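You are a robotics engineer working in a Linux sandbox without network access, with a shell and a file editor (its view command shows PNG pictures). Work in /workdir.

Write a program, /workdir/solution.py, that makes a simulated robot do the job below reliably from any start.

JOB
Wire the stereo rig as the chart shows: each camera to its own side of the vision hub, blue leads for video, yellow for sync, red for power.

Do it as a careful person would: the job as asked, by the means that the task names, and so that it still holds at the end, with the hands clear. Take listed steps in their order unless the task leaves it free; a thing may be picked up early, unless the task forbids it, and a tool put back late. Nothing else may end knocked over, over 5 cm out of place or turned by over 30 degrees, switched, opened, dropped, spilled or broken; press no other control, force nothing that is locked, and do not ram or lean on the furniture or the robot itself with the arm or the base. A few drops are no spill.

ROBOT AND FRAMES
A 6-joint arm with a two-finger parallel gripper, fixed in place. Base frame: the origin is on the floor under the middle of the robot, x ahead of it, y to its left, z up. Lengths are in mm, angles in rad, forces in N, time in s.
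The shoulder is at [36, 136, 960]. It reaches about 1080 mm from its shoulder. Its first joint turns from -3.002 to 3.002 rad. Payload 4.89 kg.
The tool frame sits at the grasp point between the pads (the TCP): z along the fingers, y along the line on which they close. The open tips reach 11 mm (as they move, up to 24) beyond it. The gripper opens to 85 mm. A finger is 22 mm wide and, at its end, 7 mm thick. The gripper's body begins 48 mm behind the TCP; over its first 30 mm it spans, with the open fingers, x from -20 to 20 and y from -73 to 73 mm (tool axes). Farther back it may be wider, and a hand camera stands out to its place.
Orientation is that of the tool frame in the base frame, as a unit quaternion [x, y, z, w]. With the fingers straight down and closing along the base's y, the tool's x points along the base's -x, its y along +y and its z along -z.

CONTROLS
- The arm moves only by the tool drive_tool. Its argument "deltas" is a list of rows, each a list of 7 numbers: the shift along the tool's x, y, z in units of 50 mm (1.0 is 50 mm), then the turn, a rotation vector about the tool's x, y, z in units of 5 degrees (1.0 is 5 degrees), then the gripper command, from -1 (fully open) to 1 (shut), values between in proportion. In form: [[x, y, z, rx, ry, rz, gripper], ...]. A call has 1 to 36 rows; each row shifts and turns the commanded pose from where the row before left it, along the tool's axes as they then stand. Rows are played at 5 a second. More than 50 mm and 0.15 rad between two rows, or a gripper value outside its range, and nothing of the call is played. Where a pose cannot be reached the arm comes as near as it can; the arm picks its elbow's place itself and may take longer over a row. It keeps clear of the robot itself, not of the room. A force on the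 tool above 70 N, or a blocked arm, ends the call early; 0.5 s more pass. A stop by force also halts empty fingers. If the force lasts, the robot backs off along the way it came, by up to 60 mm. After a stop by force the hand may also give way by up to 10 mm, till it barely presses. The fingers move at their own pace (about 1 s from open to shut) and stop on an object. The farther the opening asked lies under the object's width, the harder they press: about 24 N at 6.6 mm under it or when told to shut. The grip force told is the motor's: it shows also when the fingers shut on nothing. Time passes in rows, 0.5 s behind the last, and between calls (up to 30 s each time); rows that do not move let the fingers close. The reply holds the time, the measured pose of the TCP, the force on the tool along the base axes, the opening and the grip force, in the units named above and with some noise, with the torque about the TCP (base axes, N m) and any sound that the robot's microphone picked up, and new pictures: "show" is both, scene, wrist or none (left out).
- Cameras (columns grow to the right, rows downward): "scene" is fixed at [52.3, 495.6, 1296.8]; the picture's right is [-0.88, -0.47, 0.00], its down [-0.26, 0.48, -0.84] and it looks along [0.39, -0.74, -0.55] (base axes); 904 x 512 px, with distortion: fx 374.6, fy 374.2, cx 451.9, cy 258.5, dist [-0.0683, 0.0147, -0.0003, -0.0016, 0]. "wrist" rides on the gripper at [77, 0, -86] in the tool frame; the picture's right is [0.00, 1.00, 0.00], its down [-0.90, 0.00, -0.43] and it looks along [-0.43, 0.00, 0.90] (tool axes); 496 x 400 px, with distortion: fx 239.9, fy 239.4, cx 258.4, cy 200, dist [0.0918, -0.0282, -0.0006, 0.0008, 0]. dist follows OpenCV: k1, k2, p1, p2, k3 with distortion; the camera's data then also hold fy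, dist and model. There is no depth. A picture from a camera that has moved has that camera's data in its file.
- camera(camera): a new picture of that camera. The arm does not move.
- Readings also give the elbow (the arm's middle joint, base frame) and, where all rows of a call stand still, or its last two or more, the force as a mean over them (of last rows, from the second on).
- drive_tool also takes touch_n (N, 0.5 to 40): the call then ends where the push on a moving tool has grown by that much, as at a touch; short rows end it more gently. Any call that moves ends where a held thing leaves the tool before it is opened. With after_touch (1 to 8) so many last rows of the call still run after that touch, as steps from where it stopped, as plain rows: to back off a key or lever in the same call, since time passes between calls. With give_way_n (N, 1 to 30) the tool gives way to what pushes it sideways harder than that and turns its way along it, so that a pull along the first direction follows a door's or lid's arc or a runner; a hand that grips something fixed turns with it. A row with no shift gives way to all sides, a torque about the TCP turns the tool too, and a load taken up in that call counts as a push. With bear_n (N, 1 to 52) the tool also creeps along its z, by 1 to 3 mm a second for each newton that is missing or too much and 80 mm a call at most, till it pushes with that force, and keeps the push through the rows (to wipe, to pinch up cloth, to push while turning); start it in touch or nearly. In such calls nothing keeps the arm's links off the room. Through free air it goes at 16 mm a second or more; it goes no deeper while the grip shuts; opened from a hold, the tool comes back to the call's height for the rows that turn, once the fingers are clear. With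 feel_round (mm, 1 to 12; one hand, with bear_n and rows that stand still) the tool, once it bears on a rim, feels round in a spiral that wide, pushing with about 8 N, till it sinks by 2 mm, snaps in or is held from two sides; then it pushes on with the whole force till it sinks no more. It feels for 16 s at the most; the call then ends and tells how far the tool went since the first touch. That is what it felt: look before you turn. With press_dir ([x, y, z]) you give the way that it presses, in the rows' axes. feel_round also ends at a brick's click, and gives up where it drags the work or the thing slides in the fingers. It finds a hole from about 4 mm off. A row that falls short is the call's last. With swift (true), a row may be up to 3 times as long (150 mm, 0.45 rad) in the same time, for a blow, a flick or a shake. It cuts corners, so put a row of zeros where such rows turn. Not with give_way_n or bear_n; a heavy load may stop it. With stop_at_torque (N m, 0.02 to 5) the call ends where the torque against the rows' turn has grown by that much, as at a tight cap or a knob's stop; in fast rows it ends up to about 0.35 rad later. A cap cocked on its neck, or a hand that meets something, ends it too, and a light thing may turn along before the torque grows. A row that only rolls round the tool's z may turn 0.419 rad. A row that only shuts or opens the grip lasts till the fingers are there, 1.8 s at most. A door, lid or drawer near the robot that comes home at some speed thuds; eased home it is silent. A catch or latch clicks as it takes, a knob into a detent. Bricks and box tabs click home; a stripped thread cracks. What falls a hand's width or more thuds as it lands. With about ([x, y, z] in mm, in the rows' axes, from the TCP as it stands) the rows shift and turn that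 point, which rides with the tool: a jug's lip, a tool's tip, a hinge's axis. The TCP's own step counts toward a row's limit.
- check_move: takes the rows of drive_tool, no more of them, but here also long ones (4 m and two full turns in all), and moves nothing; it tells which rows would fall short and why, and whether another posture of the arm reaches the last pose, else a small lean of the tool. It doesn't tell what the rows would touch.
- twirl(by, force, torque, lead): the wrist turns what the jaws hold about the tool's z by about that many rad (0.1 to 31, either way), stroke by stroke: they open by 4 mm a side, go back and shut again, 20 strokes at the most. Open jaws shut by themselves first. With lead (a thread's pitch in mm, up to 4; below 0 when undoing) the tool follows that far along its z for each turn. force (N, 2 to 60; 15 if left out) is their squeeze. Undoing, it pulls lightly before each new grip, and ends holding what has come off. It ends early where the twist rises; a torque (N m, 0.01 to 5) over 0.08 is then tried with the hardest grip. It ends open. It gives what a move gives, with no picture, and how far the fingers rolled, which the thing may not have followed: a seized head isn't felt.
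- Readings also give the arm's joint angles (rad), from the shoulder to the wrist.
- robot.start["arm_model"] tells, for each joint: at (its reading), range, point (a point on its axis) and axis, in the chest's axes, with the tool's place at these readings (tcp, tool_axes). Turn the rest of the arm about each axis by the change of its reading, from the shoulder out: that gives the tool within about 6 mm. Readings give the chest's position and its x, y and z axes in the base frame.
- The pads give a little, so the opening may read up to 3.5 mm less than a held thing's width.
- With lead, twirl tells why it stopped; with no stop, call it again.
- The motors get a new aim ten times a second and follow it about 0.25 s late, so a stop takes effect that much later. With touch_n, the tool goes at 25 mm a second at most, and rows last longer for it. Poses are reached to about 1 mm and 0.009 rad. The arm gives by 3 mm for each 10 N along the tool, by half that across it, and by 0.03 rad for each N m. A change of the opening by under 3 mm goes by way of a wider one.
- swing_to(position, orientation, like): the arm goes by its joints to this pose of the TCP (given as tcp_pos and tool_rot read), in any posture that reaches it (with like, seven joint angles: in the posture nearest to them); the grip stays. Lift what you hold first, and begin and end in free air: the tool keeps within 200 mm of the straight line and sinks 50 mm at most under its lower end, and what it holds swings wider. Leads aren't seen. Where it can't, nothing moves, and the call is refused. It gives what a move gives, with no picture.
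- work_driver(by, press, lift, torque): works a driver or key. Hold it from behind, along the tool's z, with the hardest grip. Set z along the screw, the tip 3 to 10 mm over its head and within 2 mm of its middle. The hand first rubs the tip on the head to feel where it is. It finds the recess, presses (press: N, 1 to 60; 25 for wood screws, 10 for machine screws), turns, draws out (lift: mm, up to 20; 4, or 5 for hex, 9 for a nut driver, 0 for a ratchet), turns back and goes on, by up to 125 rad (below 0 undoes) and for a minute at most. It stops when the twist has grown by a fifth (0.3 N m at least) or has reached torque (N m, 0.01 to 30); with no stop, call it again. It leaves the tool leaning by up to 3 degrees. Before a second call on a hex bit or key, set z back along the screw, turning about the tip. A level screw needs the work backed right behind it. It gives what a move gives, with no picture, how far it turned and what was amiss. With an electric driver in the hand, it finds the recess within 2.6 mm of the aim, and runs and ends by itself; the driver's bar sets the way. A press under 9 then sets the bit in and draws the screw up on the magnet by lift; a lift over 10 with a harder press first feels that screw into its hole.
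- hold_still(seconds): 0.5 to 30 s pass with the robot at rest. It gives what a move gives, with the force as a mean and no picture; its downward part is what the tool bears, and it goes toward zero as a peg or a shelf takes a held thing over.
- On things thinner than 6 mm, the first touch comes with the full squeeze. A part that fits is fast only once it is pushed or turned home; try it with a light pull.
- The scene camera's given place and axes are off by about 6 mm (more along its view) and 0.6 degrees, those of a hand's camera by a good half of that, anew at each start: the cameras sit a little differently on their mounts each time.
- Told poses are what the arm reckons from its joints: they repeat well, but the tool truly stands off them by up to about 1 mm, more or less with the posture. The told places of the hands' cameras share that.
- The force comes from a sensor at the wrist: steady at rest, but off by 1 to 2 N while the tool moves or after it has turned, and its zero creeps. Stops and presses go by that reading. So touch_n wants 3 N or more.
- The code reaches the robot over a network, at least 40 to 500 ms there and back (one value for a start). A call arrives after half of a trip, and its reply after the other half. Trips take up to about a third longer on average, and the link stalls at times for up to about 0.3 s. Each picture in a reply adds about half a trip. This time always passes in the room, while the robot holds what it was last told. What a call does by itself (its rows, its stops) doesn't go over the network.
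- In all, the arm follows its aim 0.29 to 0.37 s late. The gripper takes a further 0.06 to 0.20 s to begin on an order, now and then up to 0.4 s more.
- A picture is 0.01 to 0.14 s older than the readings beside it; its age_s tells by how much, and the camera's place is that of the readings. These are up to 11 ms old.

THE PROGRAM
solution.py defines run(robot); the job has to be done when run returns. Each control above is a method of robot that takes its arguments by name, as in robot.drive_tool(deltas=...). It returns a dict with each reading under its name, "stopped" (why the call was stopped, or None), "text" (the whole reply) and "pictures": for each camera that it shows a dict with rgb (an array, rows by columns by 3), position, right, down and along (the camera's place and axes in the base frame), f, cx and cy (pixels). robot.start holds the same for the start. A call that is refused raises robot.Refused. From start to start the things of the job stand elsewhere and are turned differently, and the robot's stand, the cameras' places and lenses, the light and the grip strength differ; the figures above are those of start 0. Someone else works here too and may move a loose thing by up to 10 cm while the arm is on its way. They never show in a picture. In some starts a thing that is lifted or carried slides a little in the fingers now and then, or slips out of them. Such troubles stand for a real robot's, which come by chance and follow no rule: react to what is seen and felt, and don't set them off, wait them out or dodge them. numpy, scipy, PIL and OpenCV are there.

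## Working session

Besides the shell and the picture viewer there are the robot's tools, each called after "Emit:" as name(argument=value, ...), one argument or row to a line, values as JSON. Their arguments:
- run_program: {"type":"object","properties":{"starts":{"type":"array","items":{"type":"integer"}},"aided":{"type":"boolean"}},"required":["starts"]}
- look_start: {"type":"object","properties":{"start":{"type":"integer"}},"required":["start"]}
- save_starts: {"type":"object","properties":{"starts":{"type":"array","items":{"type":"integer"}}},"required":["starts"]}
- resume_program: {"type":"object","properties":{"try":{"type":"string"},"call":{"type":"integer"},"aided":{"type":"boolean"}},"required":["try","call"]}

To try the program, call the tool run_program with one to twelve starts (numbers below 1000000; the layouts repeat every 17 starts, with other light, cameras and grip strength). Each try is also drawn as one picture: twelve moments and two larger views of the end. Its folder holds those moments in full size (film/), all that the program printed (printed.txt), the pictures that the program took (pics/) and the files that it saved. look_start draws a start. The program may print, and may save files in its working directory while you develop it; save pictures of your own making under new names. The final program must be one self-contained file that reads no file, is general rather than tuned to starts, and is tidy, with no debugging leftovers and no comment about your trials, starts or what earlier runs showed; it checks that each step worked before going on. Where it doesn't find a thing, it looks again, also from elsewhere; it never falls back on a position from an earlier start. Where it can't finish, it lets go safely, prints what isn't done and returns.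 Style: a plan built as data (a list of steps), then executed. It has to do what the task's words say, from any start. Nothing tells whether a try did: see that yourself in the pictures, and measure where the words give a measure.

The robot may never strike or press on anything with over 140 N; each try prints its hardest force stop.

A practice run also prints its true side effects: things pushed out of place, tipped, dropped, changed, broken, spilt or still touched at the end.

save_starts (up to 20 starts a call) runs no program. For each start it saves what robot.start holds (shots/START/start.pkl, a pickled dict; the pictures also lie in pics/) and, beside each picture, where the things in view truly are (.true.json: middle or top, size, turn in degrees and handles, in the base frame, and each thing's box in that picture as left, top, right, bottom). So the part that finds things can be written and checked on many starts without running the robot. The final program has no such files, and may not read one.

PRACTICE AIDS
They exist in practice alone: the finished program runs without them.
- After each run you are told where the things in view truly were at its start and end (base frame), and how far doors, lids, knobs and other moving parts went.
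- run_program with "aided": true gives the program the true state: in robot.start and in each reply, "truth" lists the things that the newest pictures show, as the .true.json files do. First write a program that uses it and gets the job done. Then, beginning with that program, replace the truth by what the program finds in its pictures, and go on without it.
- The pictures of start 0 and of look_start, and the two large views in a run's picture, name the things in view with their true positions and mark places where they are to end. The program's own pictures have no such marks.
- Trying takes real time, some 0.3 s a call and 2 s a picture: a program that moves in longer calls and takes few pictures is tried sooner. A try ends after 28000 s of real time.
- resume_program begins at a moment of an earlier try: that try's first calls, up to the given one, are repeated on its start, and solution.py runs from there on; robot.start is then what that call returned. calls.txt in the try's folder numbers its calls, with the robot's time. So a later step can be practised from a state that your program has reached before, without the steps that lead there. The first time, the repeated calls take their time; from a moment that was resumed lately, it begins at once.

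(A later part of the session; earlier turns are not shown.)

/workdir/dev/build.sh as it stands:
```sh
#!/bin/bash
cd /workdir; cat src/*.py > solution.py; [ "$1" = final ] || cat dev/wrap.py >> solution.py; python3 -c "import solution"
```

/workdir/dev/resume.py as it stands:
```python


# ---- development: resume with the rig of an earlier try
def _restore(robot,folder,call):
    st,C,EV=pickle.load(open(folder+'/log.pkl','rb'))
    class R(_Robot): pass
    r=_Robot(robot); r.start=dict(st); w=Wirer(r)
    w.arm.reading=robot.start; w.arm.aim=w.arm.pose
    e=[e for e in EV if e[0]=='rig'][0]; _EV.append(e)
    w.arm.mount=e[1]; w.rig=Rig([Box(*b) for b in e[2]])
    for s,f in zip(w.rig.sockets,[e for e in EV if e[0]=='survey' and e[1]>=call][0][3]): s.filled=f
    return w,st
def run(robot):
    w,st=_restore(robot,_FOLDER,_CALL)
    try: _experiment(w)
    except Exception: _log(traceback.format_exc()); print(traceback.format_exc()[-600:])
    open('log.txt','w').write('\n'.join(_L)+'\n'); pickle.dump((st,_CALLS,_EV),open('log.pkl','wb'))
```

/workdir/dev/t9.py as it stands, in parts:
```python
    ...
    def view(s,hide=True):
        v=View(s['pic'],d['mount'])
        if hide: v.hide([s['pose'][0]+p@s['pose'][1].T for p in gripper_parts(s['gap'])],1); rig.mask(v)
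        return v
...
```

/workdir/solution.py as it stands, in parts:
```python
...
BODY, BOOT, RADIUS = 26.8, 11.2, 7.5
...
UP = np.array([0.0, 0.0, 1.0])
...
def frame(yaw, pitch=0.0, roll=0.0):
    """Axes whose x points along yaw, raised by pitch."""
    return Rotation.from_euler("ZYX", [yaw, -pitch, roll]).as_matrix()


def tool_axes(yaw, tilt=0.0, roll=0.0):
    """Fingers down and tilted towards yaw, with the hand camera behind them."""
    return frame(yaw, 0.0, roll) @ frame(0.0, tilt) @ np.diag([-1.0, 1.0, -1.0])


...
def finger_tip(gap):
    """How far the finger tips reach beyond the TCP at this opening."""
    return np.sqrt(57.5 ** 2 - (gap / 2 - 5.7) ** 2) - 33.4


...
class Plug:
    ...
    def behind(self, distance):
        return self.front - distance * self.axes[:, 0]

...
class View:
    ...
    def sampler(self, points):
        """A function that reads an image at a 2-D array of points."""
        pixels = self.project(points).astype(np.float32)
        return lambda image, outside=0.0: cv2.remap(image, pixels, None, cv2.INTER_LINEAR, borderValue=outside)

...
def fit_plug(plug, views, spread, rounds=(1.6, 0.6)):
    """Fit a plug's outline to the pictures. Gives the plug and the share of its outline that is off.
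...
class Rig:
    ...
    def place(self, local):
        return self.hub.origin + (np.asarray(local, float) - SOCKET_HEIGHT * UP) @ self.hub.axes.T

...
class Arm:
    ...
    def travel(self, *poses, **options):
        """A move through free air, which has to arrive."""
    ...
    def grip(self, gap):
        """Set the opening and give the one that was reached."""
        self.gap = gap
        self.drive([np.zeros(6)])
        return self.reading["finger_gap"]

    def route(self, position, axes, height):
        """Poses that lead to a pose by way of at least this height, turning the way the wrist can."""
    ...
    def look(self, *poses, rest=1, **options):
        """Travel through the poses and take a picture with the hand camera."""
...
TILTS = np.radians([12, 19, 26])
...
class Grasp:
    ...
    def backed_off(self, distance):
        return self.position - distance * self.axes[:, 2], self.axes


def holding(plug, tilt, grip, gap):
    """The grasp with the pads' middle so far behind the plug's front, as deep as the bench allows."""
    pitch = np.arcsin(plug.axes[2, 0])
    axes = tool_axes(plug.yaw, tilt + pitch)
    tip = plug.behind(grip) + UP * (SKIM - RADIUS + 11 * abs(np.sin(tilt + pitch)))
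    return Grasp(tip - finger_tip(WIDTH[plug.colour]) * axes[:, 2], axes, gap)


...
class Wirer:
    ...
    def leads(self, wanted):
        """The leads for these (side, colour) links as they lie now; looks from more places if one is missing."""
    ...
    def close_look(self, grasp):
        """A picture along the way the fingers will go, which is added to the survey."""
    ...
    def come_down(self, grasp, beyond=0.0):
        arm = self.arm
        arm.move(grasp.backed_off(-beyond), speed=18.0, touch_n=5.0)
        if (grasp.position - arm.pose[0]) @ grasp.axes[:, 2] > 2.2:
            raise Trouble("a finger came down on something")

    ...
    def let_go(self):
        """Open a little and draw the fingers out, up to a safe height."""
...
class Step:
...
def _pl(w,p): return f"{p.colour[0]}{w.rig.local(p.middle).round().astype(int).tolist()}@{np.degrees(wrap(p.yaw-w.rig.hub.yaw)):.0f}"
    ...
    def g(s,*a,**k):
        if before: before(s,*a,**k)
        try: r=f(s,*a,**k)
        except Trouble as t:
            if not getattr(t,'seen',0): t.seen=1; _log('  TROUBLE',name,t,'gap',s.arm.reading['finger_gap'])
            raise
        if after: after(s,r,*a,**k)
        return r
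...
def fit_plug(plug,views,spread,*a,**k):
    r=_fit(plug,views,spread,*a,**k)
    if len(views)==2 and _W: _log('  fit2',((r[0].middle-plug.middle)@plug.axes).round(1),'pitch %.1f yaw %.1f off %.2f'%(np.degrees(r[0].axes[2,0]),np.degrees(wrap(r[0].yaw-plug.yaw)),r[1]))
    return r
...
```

View /workdir/dev/o.png

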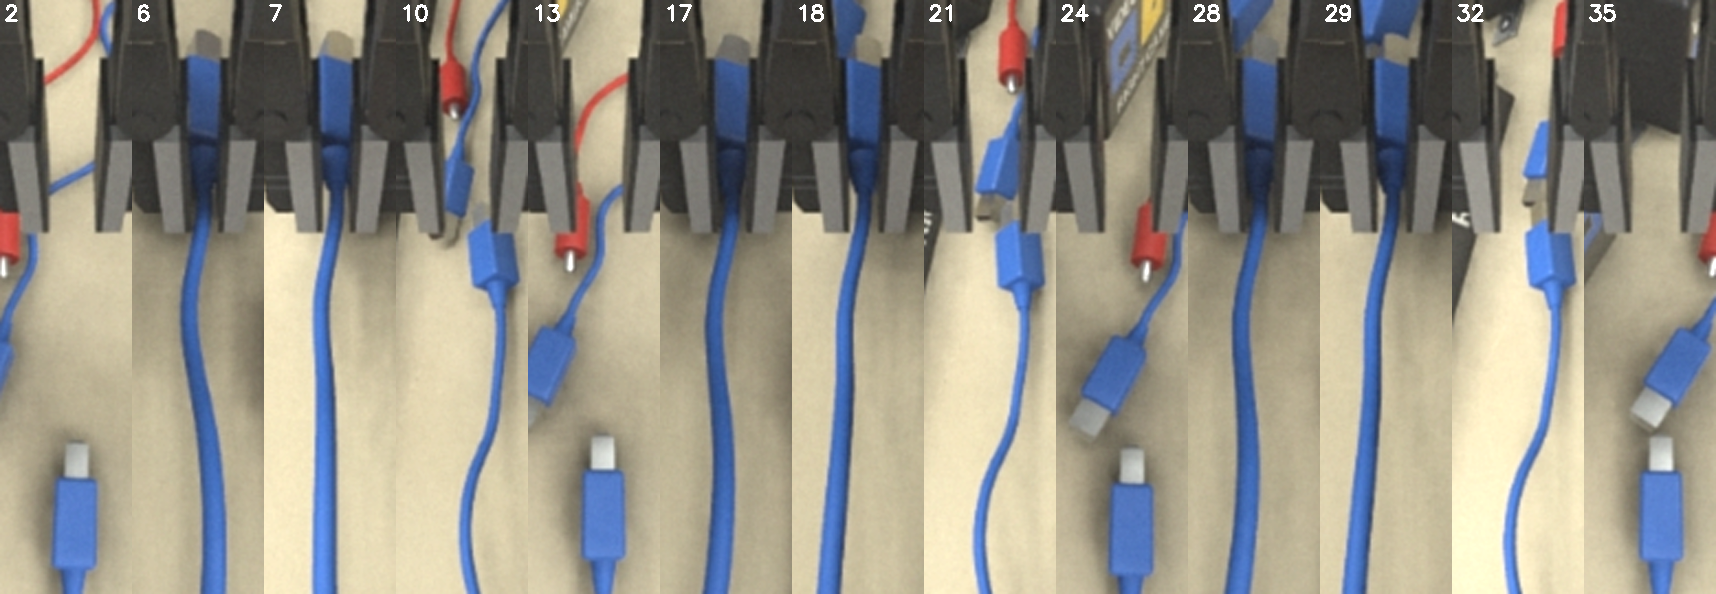

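```bash
cd /workdir && cat > dev/x2.py <<'E'
_FOLDER,_CALL='/workdir/runs/009_start4',58
def pin_width(view,plug):
    across,ahead=np.meshgrid(np.arange(-12,12.1,0.5),np.arange(5,11.1,1.0))
    red,_,blue=view.sampler(plug.front+np.dstack([ahead,across,0*ahead+4])@plug.axes.T)(view.rgb).mean(axis=0).T
    warmth=(red-blue)/(red+blue+10)
    steel,bench=np.median(warmth[20:29]),np.median(np.r_[warmth[:6],warmth[-6:]])
    return 0.5*np.sum(np.clip((bench-warmth[6:-6])/max(bench-steel,1e-3),0,1))
def _see(w):
    w.views=[]
    lead=w.leads([('left','blue')])[('left','blue')]; plug=[p for p in lead.ends if not p.socket][0]
    above=w.close_look(holding(plug,0.0,17,12.0))
    plug=fit_plug(plug,[above],[3,3,0,0,0,.1])[0]; print(len(_CALLS)-1,_pl(w,plug),'pin %.1f'%pin_width(above,plug)); return plug
def _relocate(w,plug,x,y,yaw,drop,via=None):
    arm=w.arm; g=holding(plug,TILTS[0],15,24.0); arm.gap=24.0
    arm.travel(g.backed_off(80),g.backed_off(20)); w.come_down(g); print('gap',arm.grip(0.0))
    g2=holding(Plug('blue',w.rig.place([x,y,7.5+drop]),frame(np.radians(yaw))),TILTS[0],15,24.0)
    if via: g1=holding(Plug('blue',w.rig.place([*via[:2],70]),frame(np.radians(via[2]))),TILTS[0],15,24.0); arm.travel(*arm.route(g1.position,g1.axes,g.position[2]+60),speed=150.)
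    arm.travel(*arm.route(g2.position,g2.axes,g.position[2]+60),speed=150.); arm.grip(28.); w.let_go()
def _roll(w,plug,a,b):
    arm=w.arm; neck=plug.behind(BODY+13.5)+0.5*UP
    def at(roll,up):
        axes=tool_axes(plug.yaw,0,np.radians(roll)); return Grasp(neck+up*UP-(finger_tip(8.0)-2.3)*axes[:,2],axes,12.0)
    arm.travel(at(a,0).backed_off(80),at(a,0).backed_off(20))
    w.come_down(at(a,0)); print(arm.grip(0.0))
    arm.look(*[at(r,3.5).backed_off(0) for r in np.linspace(a,b,5)[1:]])
    arm.grip(12.0)
    arm.look(at(b,3.5).backed_off(0))
    arm.travel(at(b,3.5).backed_off(15),speed=30.)
    arm.travel(at(b,24.5).backed_off(20),at(0,80).backed_off(0))
def _experiment(w):
    _relocate(w,_see(w),-215,20,-100,0)
    _roll(w,_see(w),25,-42)
    _see(w)
E
dev/build.sh; cat dev/resume.py dev/x2.py >> solution.py
```

```text
(no output)
```

Emit:
resume_program(
  try="runs/009_start4",
  call=58,
)

```text
start 4: the program ran to its end; ended at 168 s after 23 calls; force stops 0; side effects: none; picture: runs/011_start4/film.png
truly, at the start (base frame, mm): yellow sync lead middle [636.0, 294.0, 744.0]; yellow sync plug middle [637.0, 125.0, 748.0], turned 177.0 degrees; yellow sync plug middle [639.0, 462.0, 747.0], turned -2.0 degrees; red power lead middle [650.0, 217.0, 744.0]; red power plug middle [640.0, 50.0, 747.0], turned 178.0 degrees; red power plug middle [664.0, 383.0, 747.0], turned -3.0 degrees; blue video lead middle [760.0, 209.0, 743.0]; blue video plug middle [746.0, 41.0, 747.0], turned 172.0 degrees; blue video plug middle [794.0, 377.0, 747.0], turned -8.0 degrees; blue video lead middle [712.0, -235.0, 743.0]; blue video plug middle [726.0, -66.0, 747.0], turned -5.0 degrees; blue video plug middle [697.0, -405.0, 747.0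], turned 175.0 degrees; yellow sync lead middle [638.0, -217.0, 743.0]; yellow sync plug middle [633.0, -47.0, 747.0], turned 1.0 degrees; yellow sync plug middle [641.0, -388.0, 747.0], turned -179.0 degrees; red power lead middle [762.0, -301.0, 743.0]
truly, at the end (base frame, mm): yellow sync lead middle [629.0, 291.0, 744.0]; yellow sync plug middle [622.0, 119.0, 748.0], turned -175.0 degrees; yellow sync plug middle [639.0, 462.0, 748.0], turned -2.0 degrees; red power lead middle [638.0, 210.0, 744.0]; red power plug middle [639.0, 41.0, 748.0], turned -172.0 degrees; red power plug middle [663.0, 377.0, 748.0], turned -10.0 degrees; blue video lead middle [637.0, 164.0, 767.0]; blue video plug middle [556.0, 33.0, 748.0], turned 122.0 degrees; blue video plug middle [767.0, 201.0, 780.0], turned -90.0 degrees; blue video lead middle [712.0, -235.0, 743.0]; blue video plug middle [726.0, -66.0, 747.0], turned -5.0 degrees; blue video plug middle [697.0, -405.0, 747.0], turned 175.0 degrees; yellow sync lead middle [638.0, -217.0, 743.0]; yellow sync plug middle [633.0, -47.0, 747.0], turned 1.0 degrees; yellow sync plug middle [641.0, -388.0, 747.0], turned -179.0 degrees; red power lead middle [762.0, -301.0, 743.0]
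2 b[-101, -26, 8]@-78 pin 8.9
gap 15.2
11 b[-213, 31, 8]@-110 pin 8.2
8.5
22 b[-223, 34, 8]@-118 pin 8.0
```

```bash
cd /workdir && cat >> solution.py <<'E'
def _experiment(w):
    _relocate(w,_see(w),-60,440,70,12,via=(-80,250,0))
    _see(w)
E
```

```text
(no output)
```

Emit:
resume_program(
  try="runs/009_start4",
  call=58,
)

```text
start 4: the program ran to its end; ended at 144 s after 13 calls; force stops 0; side effects: none; picture: runs/012_start4/film.png
truly, at the start (base frame, mm): yellow sync lead middle [636.0, 294.0, 744.0]; yellow sync plug middle [637.0, 125.0, 748.0], turned 177.0 degrees; yellow sync plug middle [639.0, 462.0, 747.0], turned -2.0 degrees; red power lead middle [650.0, 217.0, 744.0]; red power plug middle [640.0, 50.0, 747.0], turned 178.0 degrees; red power plug middle [664.0, 383.0, 747.0], turned -3.0 degrees; blue video lead middle [760.0, 209.0, 743.0]; blue video plug middle [746.0, 41.0, 747.0], turned 172.0 degrees; blue video plug middle [794.0, 377.0, 747.0], turned -8.0 degrees; blue video lead middle [712.0, -235.0, 743.0]; blue video plug middle [726.0, -66.0, 747.0], turned -5.0 degrees; blue video plug middle [697.0, -405.0, 747.0], turned 175.0 degrees; yellow sync lead middle [638.0, -217.0, 743.0]; yellow sync plug middle [633.0, -47.0, 747.0], turned 1.0 degrees; yellow sync plug middle [641.0, -388.0, 747.0], turned -179.0 degrees; red power lead middle [762.0, -301.0, 743.0]
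truly, at the end (base frame, mm): yellow sync lead middle [629.0, 291.0, 744.0]; yellow sync plug middle [623.0, 120.0, 748.0], turned -177.0 degrees; yellow sync plug middle [639.0, 462.0, 748.0], turned -2.0 degrees; red power lead middle [638.0, 210.0, 744.0]; red power plug middle [639.0, 42.0, 748.0], turned -172.0 degrees; red power plug middle [663.0, 377.0, 748.0], turned -11.0 degrees; blue video lead middle [674.0, 284.0, 759.0]; blue video plug middle [707.0, 422.0, 750.0], turned 145.0 degrees; blue video plug middle [767.0, 201.0, 780.0], turned -90.0 degrees; blue video lead middle [712.0, -235.0, 743.0]; blue video plug middle [726.0, -66.0, 747.0], turned -5.0 degrees; yellow sync lead middle [638.0, -217.0, 743.0]; yellow sync plug middle [633.0, -47.0, 747.0], turned 1.0 degrees; red power plug middle [738.0, -134.0, 747.0], turned 16.0 degrees; sticky notes middle [1135.0, 480.0, 745.0], turned -78.0 degrees
2 b[-101, -26, 8]@-79 pin 8.8
gap 14.8
12 b[-73, 421, 8]@56 pin 8.5
```

```bash
cd /workdir && ls && wc -l src/*.py && cat dev/build.sh
```

```text
dev
pics
runs
shots
solution.py
src
start0
   72 src/a_head.py
  154 src/b_shapes.py
  143 src/c_view.py
  277 src/d_map.py
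  124 src/e_arm.py
  209 src/f_plan.py
  349 src/g_work.py
 1328 total
#!/bin/bash
cd /workdir; cat src/*.py > solution.py; [ "$1" = final ] || cat dev/wrap.py >> solution.py; python3 -c "import solution"
```

```bash
cd /workdir && cat src/a_head.py src/b_shapes.py src/c_view.py
```

```text
"""Wire the stereo rig: six leads, twelve plugs, each pushed in till it clicks.

Lengths are in mm, angles in rad, places in the base frame unless said otherwise.
"""
from dataclasses import dataclass, field

import cv2
import numpy as np
from scipy import ndimage, sparse
from scipy.optimize import least_squares
from scipy.sparse.csgraph import dijkstra
from scipy.spatial.transform import Rotation

# ---------------------------------------------------------------- the parts

COLOURS = ("blue", "yellow", "red")
SIDES = ("left", "right")
BENCH_HEIGHT = 740.0            # nominal; measured before anything is gripped
SOCKET_HEIGHT = 40.8            # above the bench
SQUARE = 14.0                   # half the side of a socket's coloured square
BODY, BOOT, RADIUS = 26.8, 11.2, 7.5
PIN = {"blue": 13.0, "yellow": 14.0, "red": 10.0}
WIDTH = {"blue": 16.0, "yellow": 15.0, "red": 15.0}
CABLE = 310.0                   # from boot to boot, along the cable

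# Each box: half width, depth, height, and its sockets as (side, colour, offset to the left).
BOXES = {
    "hub": (116.0, 75.0, 76.0, [("left", "blue", 90), ("left", "yellow", 55), ("left", "red", 20),
                                ("right", "red", -20), ("right", "yellow", -55), ("right", "blue", -90)]),
    "left camera": (56.0, 60.0, 76.0, [("left", "red", 35), ("left", "yellow", 0), ("left", "blue", -35)]),
    "right camera": (56.0, 60.0, 76.0, [("right", "blue", 35), ("right", "yellow", 0), ("right", "red", -35)]),
}
CAMERA_OFFSET = {"left camera": 235.0, "right camera": -235.0}    # roughly, from the hub's middle
UP = np.array([0.0, 0.0, 1.0])


class Trouble(Exception):
    """A step did not work out."""


# ---------------------------------------------------------------- geometry

def heading(yaw):
    return np.array([np.cos(yaw), np.sin(yaw), 0.0])


def bearing(vector):
    return float(np.arctan2(vector[1], vector[0]))


def wrap(angle):
    return (angle + np.pi) % (2 * np.pi) - np.pi


def turn(vector):
    return Rotation.from_rotvec(vector).as_matrix()


def frame(yaw, pitch=0.0, roll=0.0):
    """Axes whose x points along yaw, raised by pitch."""
    return Rotation.from_euler("ZYX", [yaw, -pitch, roll]).as_matrix()


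def tool_axes(yaw, tilt=0.0, roll=0.0):
    """Fingers down and tilted towards yaw, with the hand camera behind them."""
    return frame(yaw, 0.0, roll) @ frame(0.0, tilt) @ np.diag([-1.0, 1.0, -1.0])


def length(vector):
    return np.linalg.norm(vector, axis=-1)


def prism(outline, half_width):
    """Corners of a (y, z) outline drawn out along x."""
    return np.array([(x, y, z) for y, z in outline for x in (-half_width, half_width)], float)


def finger_tip(gap):
    """How far the finger tips reach beyond the TCP at this opening."""
    return np.sqrt(57.5 ** 2 - (gap / 2 - 5.7) ** 2) - 33.4


def gripper_parts(gap):
    """The gripper as convex parts in the tool frame."""
    h, tip = gap / 2, finger_tip(gap)
    knuckle = (60 + 0.1 * gap, -63 - 0.28 * gap)
    finger = [
        prism([(h, tip), (h + 7.5, tip), (h + 8.5, tip - 38), (h, tip - 38)], 11.0),
        prism([(h + 8, tip - 16), (h + 15, tip - 26), (h + 16, tip - 50), (h + 1, tip - 50)], 11.0),
        prism([(h + 8, tip - 38), (h + 30, tip - 45), (h + 30, tip - 57), (h + 8, tip - 51)], 12.0),
        prism([(h + 30, tip - 46), (knuckle[0] + 4, knuckle[1] + 3), (knuckle[0] - 8, knuckle[1] - 7),
               (h + 20, tip - 55)], 12.0),
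        prism([(h + 2, tip - 39), (h + 14, tip - 40), (20, -80), (7, -78)], 19.5),
    ]
    return finger + [part * [1, -1, 1] for part in finger]


def hand_points(gap, between=(0.2, 0.4, 0.6, 0.8)):
    """Points all over the outside of the hand, its camera and the wrist, in the tool frame."""
    parts = gripper_parts(gap) + [
        prism([(-45, -72), (45, -72), (45, -200), (-45, -200)], 42.0),
        prism([(-22, -76), (22, -76), (22, -122), (-22, -122)], 24.0) + [85, 0, 0],
    ]
    points = []
    for corners in parts:
        first, second = np.triu_indices(len(corners), 1)
        points += [corners] + [corners[first] * (1 - t) + corners[second] * t for t in between]
    return np.vstack(points)


def plug_parts(colour):
    """Body and boot as convex parts. The origin is the middle of the body's front, x is along the pin."""
    angles = np.linspace(0, 2 * np.pi, 20, endpoint=False)

    def ring(x, radius):
        return np.c_[np.full(len(angles), x), radius * np.cos(angles), radius * np.sin(angles)]

    if colour == "blue":            # a block with bevelled edges
        half = np.array([BODY, WIDTH[colour] - 0.2, 2 * RADIUS + 0.3]) / 2
        body = np.vstack([CUBE * (half - 1.1 * (1 - axis)) for axis in np.eye(3)]) - [BODY / 2, 0, 0]
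    else:
        body = np.vstack([ring(0, RADIUS - 0.07), ring(-BODY, RADIUS - 0.07)])
    return [body, np.vstack([ring(-BODY, 4.6), ring(-BODY - BOOT - 2, 2.5)])]


CUBE = prism([(-1, -1), (-1, 1), (1, -1), (1, 1)], 1)
PLUG_PARTS = {colour: plug_parts(colour) for colour in COLOURS}


@dataclass(eq=False)
class Box:
    """The hub or a camera. Its origin is the middle of its row of sockets; x points into it."""
    name: str
    origin: np.ndarray
    yaw: float

    @property
    def axes(self):
        return frame(self.yaw)

    @property
    def layout(self):
        return BOXES[self.name][3]

    def at(self, offset):
        return self.origin + offset * heading(self.yaw + np.pi / 2)

    def bounds(self):
        half, depth, height, _ = BOXES[self.name]
        return np.array([0, -half, -SOCKET_HEIGHT]), np.array([depth, half, height - SOCKET_HEIGHT])

    def corners(self):
        low, high = self.bounds()
        return self.origin + ((low + high) / 2 + CUBE * (high - low) / 2) @ self.axes.T

    def distance(self, points):
        """Signed distance to the housing and to the screwed-down tabs at its ends."""
        local = (points - self.origin) @ self.axes
        low, high = self.bounds()
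        tabs = low + [5, -22, 0], np.array([high[0] - 5, high[1] + 22, low[2] + 5])
        beyond = [np.maximum(start - local, local - stop) for start, stop in ((low, high), tabs)]
        return np.minimum(*(length(np.maximum(by, 0)) + np.minimum(by.max(axis=-1), 0) for by in beyond))


@dataclass(eq=False)
class Socket:
    box: Box
    side: str
    colour: str
    offset: float
    filled: bool = False

    @property
    def mouth(self):
        return self.box.at(self.offset)

    def seated_plug(self):
        return Plug(self.colour, self.mouth, self.box.axes, self)

    def __str__(self):
        owner = f"hub's {self.side}" if self.box.name == "hub" else f"{self.box.name}'s"
        return f"the {owner} {self.colour} socket"


@dataclass(eq=False)
class Plug:
    colour: str
    front: np.ndarray
    axes: np.ndarray
    socket: Socket = None

    @property
    def yaw(self):
        return bearing(self.axes[:, 0])

    def behind(self, distance):
        return self.front - distance * self.axes[:, 0]

    @property
    def middle(self):
        return self.behind(BODY / 2)

    @property
    def tail(self):
        return self.behind(BODY + BOOT)

    def parts(self):
        return [self.front + part @ self.axes.T for part in PLUG_PARTS[self.colour]]

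    def footprint(self):
        body = [(x, y, 0) for x in np.arange(-BODY, 1, 2) for y in np.linspace(-RADIUS, RADIUS, 9)]
        pin = [(x, y, 0) for x in np.arange(2, PIN[self.colour] + 1, 2) for y in (-3, 0, 3)]
        return self.front + np.array(body + pin) @ self.axes.T

    def moved(self, change):
        """Shifted and turned about its middle, in its own axes."""
        axes = self.axes @ turn(change[3:])
        return Plug(self.colour, self.middle + self.axes @ change[:3] + axes[:, 0] * BODY / 2, axes, self.socket)

    def seen_from(self, origin, axes):
        return Plug(self.colour, (self.front - origin) @ axes, axes.T @ self.axes)

    def carried_by(self, origin, axes):
        return Plug(self.colour, origin + axes @ self.front, axes @ self.axes)


# ---------------------------------------------------------------- pictures

class View:
    """A picture with its camera, and how much each pixel looks blue, yellow or red."""

    def __init__(self, picture, mount=np.zeros(6), tint=np.ones(3)):
        self.told = (np.array(picture["position"], float),
                     np.array([picture["right"], picture["down"], picture["along"]], float).T)
        self.remount(mount)
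        self.focal = np.array([picture["f"], picture.get("fy", picture["f"])])
        self.centre = np.array([picture["cx"], picture["cy"]])
        self.dist = np.array(picture.get("dist", np.zeros(5)), float)
        self.rgb = (np.asarray(picture["rgb"]) * tint).astype(np.float32)
        self.size = np.array(self.rgb.shape[1::-1])
        self.hidden = np.zeros(self.rgb.shape[:2], np.float32)
        red, green, blue = self.rgb.transpose(2, 0, 1)
        self.chroma = {"blue": blue - red, "yellow": green - blue, "red": red - green}
        brightness = self.rgb.max(axis=2) + 15
        halfway = {"blue": 0.19, "yellow": 0.30, "red": 0.31}
        self.soft = {colour: np.clip(0.5 + (self.chroma[colour] / brightness - halfway[colour]) / 0.22, 0, 1)
                     for colour in COLOURS}

    def remount(self, mount):
        """Correct the told camera pose by a shift and a turn in the camera's own axes."""
        self.position = self.told[0] + self.told[1] @ mount[:3]
        self.axes = self.told[1] @ turn(mount[3:])

    def project(self, points):
        local = (points - self.position) @ self.axes
        depth = np.maximum(local[..., 2], 1e-3)
        x, y = local[..., 0] / depth, local[..., 1] / depth
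        shrink = 1 / np.maximum(1, np.hypot(x, y) / 1.8)     # the lens model folds back far outside the picture
        x, y = x * shrink, y * shrink
        r2 = x * x + y * y
        k1, k2, p1, p2, k3 = self.dist
        radial = 1 + r2 * (k1 + r2 * (k2 + r2 * k3))
        return np.stack([x * radial + 2 * p1 * x * y + p2 * (r2 + 2 * x * x),
                         y * radial + p1 * (r2 + 2 * y * y) + 2 * p2 * x * y], -1) * self.focal + self.centre

    def on_level(self, pixels, height):
        """Where the rays of these pixels meet a level plane."""
        plain = (np.reshape(pixels, (-1, 1, 2)) - self.centre) / self.focal
        plain = cv2.undistortPoints(plain, np.eye(3), self.dist).reshape(-1, 2)
        rays = np.c_[plain, np.ones(len(plain))] @ self.axes.T
        return self.position + rays * (height - self.position[2]) / np.minimum(rays[:, 2:], -1e-3)

    def sampler(self, points):
        """A function that reads an image at a 2-D array of points."""
        pixels = self.project(points).astype(np.float32)
        return lambda image, outside=0.0: cv2.remap(image, pixels, None, cv2.INTER_LINEAR, borderValue=outside)

    def outline(self, parts, margin):
        """Mask of convex parts, grown by so many pixels."""
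        mask = np.zeros(self.hidden.shape, np.uint8)
        for part in parts:
            hull = cv2.convexHull(np.round(self.project(part)).astype(np.int32))
            cv2.fillConvexPoly(mask, hull, 1)
            if margin:
                cv2.polylines(mask, [hull], True, 1, 2 * margin)
        return mask.astype(np.float32)

    def hide(self, parts, margin):
        self.hidden = np.maximum(self.hidden, self.outline(parts, margin))


def match_box(view, name, height, near, reach, yaws):
    """The box's pose that best explains a row of coloured squares, and a score up to 1."""
    layout = BOXES[name][3]
    offsets = np.array([offset for _, _, offset in layout], float)
    yellow = cv2.morphologyEx((view.soft["yellow"] > 0.5).astype(np.uint8), cv2.MORPH_OPEN, np.ones((3, 3)))
    blobs = cv2.connectedComponentsWithStats(yellow)[3][1:]
    anchors = view.on_level(blobs, height) if len(blobs) else np.zeros((0, 3))
    poses = [(anchor - offset * heading(yaw + np.pi / 2), yaw)
             for anchor in anchors[length(anchors[:, :2] - near[:2]) < reach]
             for _, colour, offset in layout if colour == "yellow" for yaw in yaws(anchor)]
    if not poses:
        return None, 0.0
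    origins = np.array([origin for origin, _ in poses])[:, None]
    lefts = np.array([heading(yaw + np.pi / 2) for _, yaw in poses])[:, None]

    def mean_at(image, offset, spots):
        spots = np.array(spots, float)
        return view.sampler(origins + lefts * (offset + spots[:, :1]) + UP * spots[:, 1:])(image).mean(axis=1)

    inside = [(y, z) for y in (-10, 0, 10) for z in (-10, 0, 10) if y or z]
    outside = [(y, z) for y in (-8, 8) for z in (-22, 22)]
    scores = np.array([mean_at(view.soft[colour], offset, inside) - mean_at(view.soft[colour], offset, outside)
                       for (_, colour, _), offset in zip(layout, offsets)])
    scores = 0.7 * scores.mean(axis=0) + 0.3 * scores.min(axis=0)
    best = int(np.argmax(scores))
    return Box(name, *poses[best]), float(scores[best])


def match_hub(view, height):
    """The hub, anywhere within reach and roughly facing the robot."""
    return match_box(view, "hub", height, np.zeros(3), 1120.0,
                     lambda anchor: bearing(anchor) + np.radians(np.arange(-45, 46, 1.5)))


def square_pixel(view, socket):
    """The pixel at the middle of a socket's coloured square, or None if that isn't seen whole."""
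    sight = socket.mouth - view.position
    if sight @ heading(socket.box.yaw) < 0.45 * length(sight):
        return None
    step = 0.5
    across, up = np.meshgrid(*[np.arange(-28, 28.1, step)] * 2)
    points = socket.mouth + across[..., None] * socket.box.axes[:, 1] + up[..., None] * UP
    read = view.sampler(points)
    labels, _ = ndimage.label(ndimage.binary_opening(read(view.soft[socket.colour]) > 0.4, iterations=3))
    central = labels[(np.abs(across) < SQUARE) & (np.abs(up) < SQUARE) & (labels > 0)]
    if not len(central):
        return None
    blob = labels == np.bincount(central).argmax()
    whole = ndimage.binary_fill_holes(blob)
    around = ndimage.binary_dilation(whole, iterations=5)
    chroma = read(view.chroma[socket.colour])
    weight = np.clip((chroma / np.median(chroma[blob]) - 0.25) / 0.5, 0, 1) * around
    weight[ndimage.binary_erosion(whole, iterations=6)] = 1
    rim = (np.abs(across) > 27) | (np.abs(up) > 27)
    area = weight.sum() * step ** 2 / (2 * SQUARE) ** 2
    if not 0.85 < area < 1.15 or (whole & rim).any() or read(view.hidden, 1.0)[around].max() > 0.5:
        return None
    return view.project(np.tensordot(weight, points, 2) / weight.sum())


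def adjust_rig(boxes, sightings):
    """Fit the boxes' poses and the hand camera's mounting to the squares seen. Gives (mounting, error)."""
    first = np.r_[np.zeros(6), boxes[0].origin[2], np.ravel([(*box.origin[:2], box.yaw) for box in boxes])]
    spread = np.r_[[3.0] * 3, [0.006] * 3, 20.0, [30.0, 30.0, 0.2] * len(boxes)]

    def misfit(values):
        for box, (x, y, yaw) in zip(boxes, values[7:].reshape(-1, 3)):
            box.origin, box.yaw = np.array([x, y, values[6]]), yaw
        errors = []
        for view, sockets, pixels in sightings:
            view.remount(values[:6])
            errors.append((view.project(np.array([socket.mouth for socket in sockets])) - pixels).ravel())
        return np.concatenate([0.4 * (values - first) / spread] + errors)

    values = least_squares(misfit, first, x_scale=spread, loss="soft_l1", f_scale=0.7).x
    return values[:6], float(np.median(np.abs(misfit(values)[len(first):])))
```

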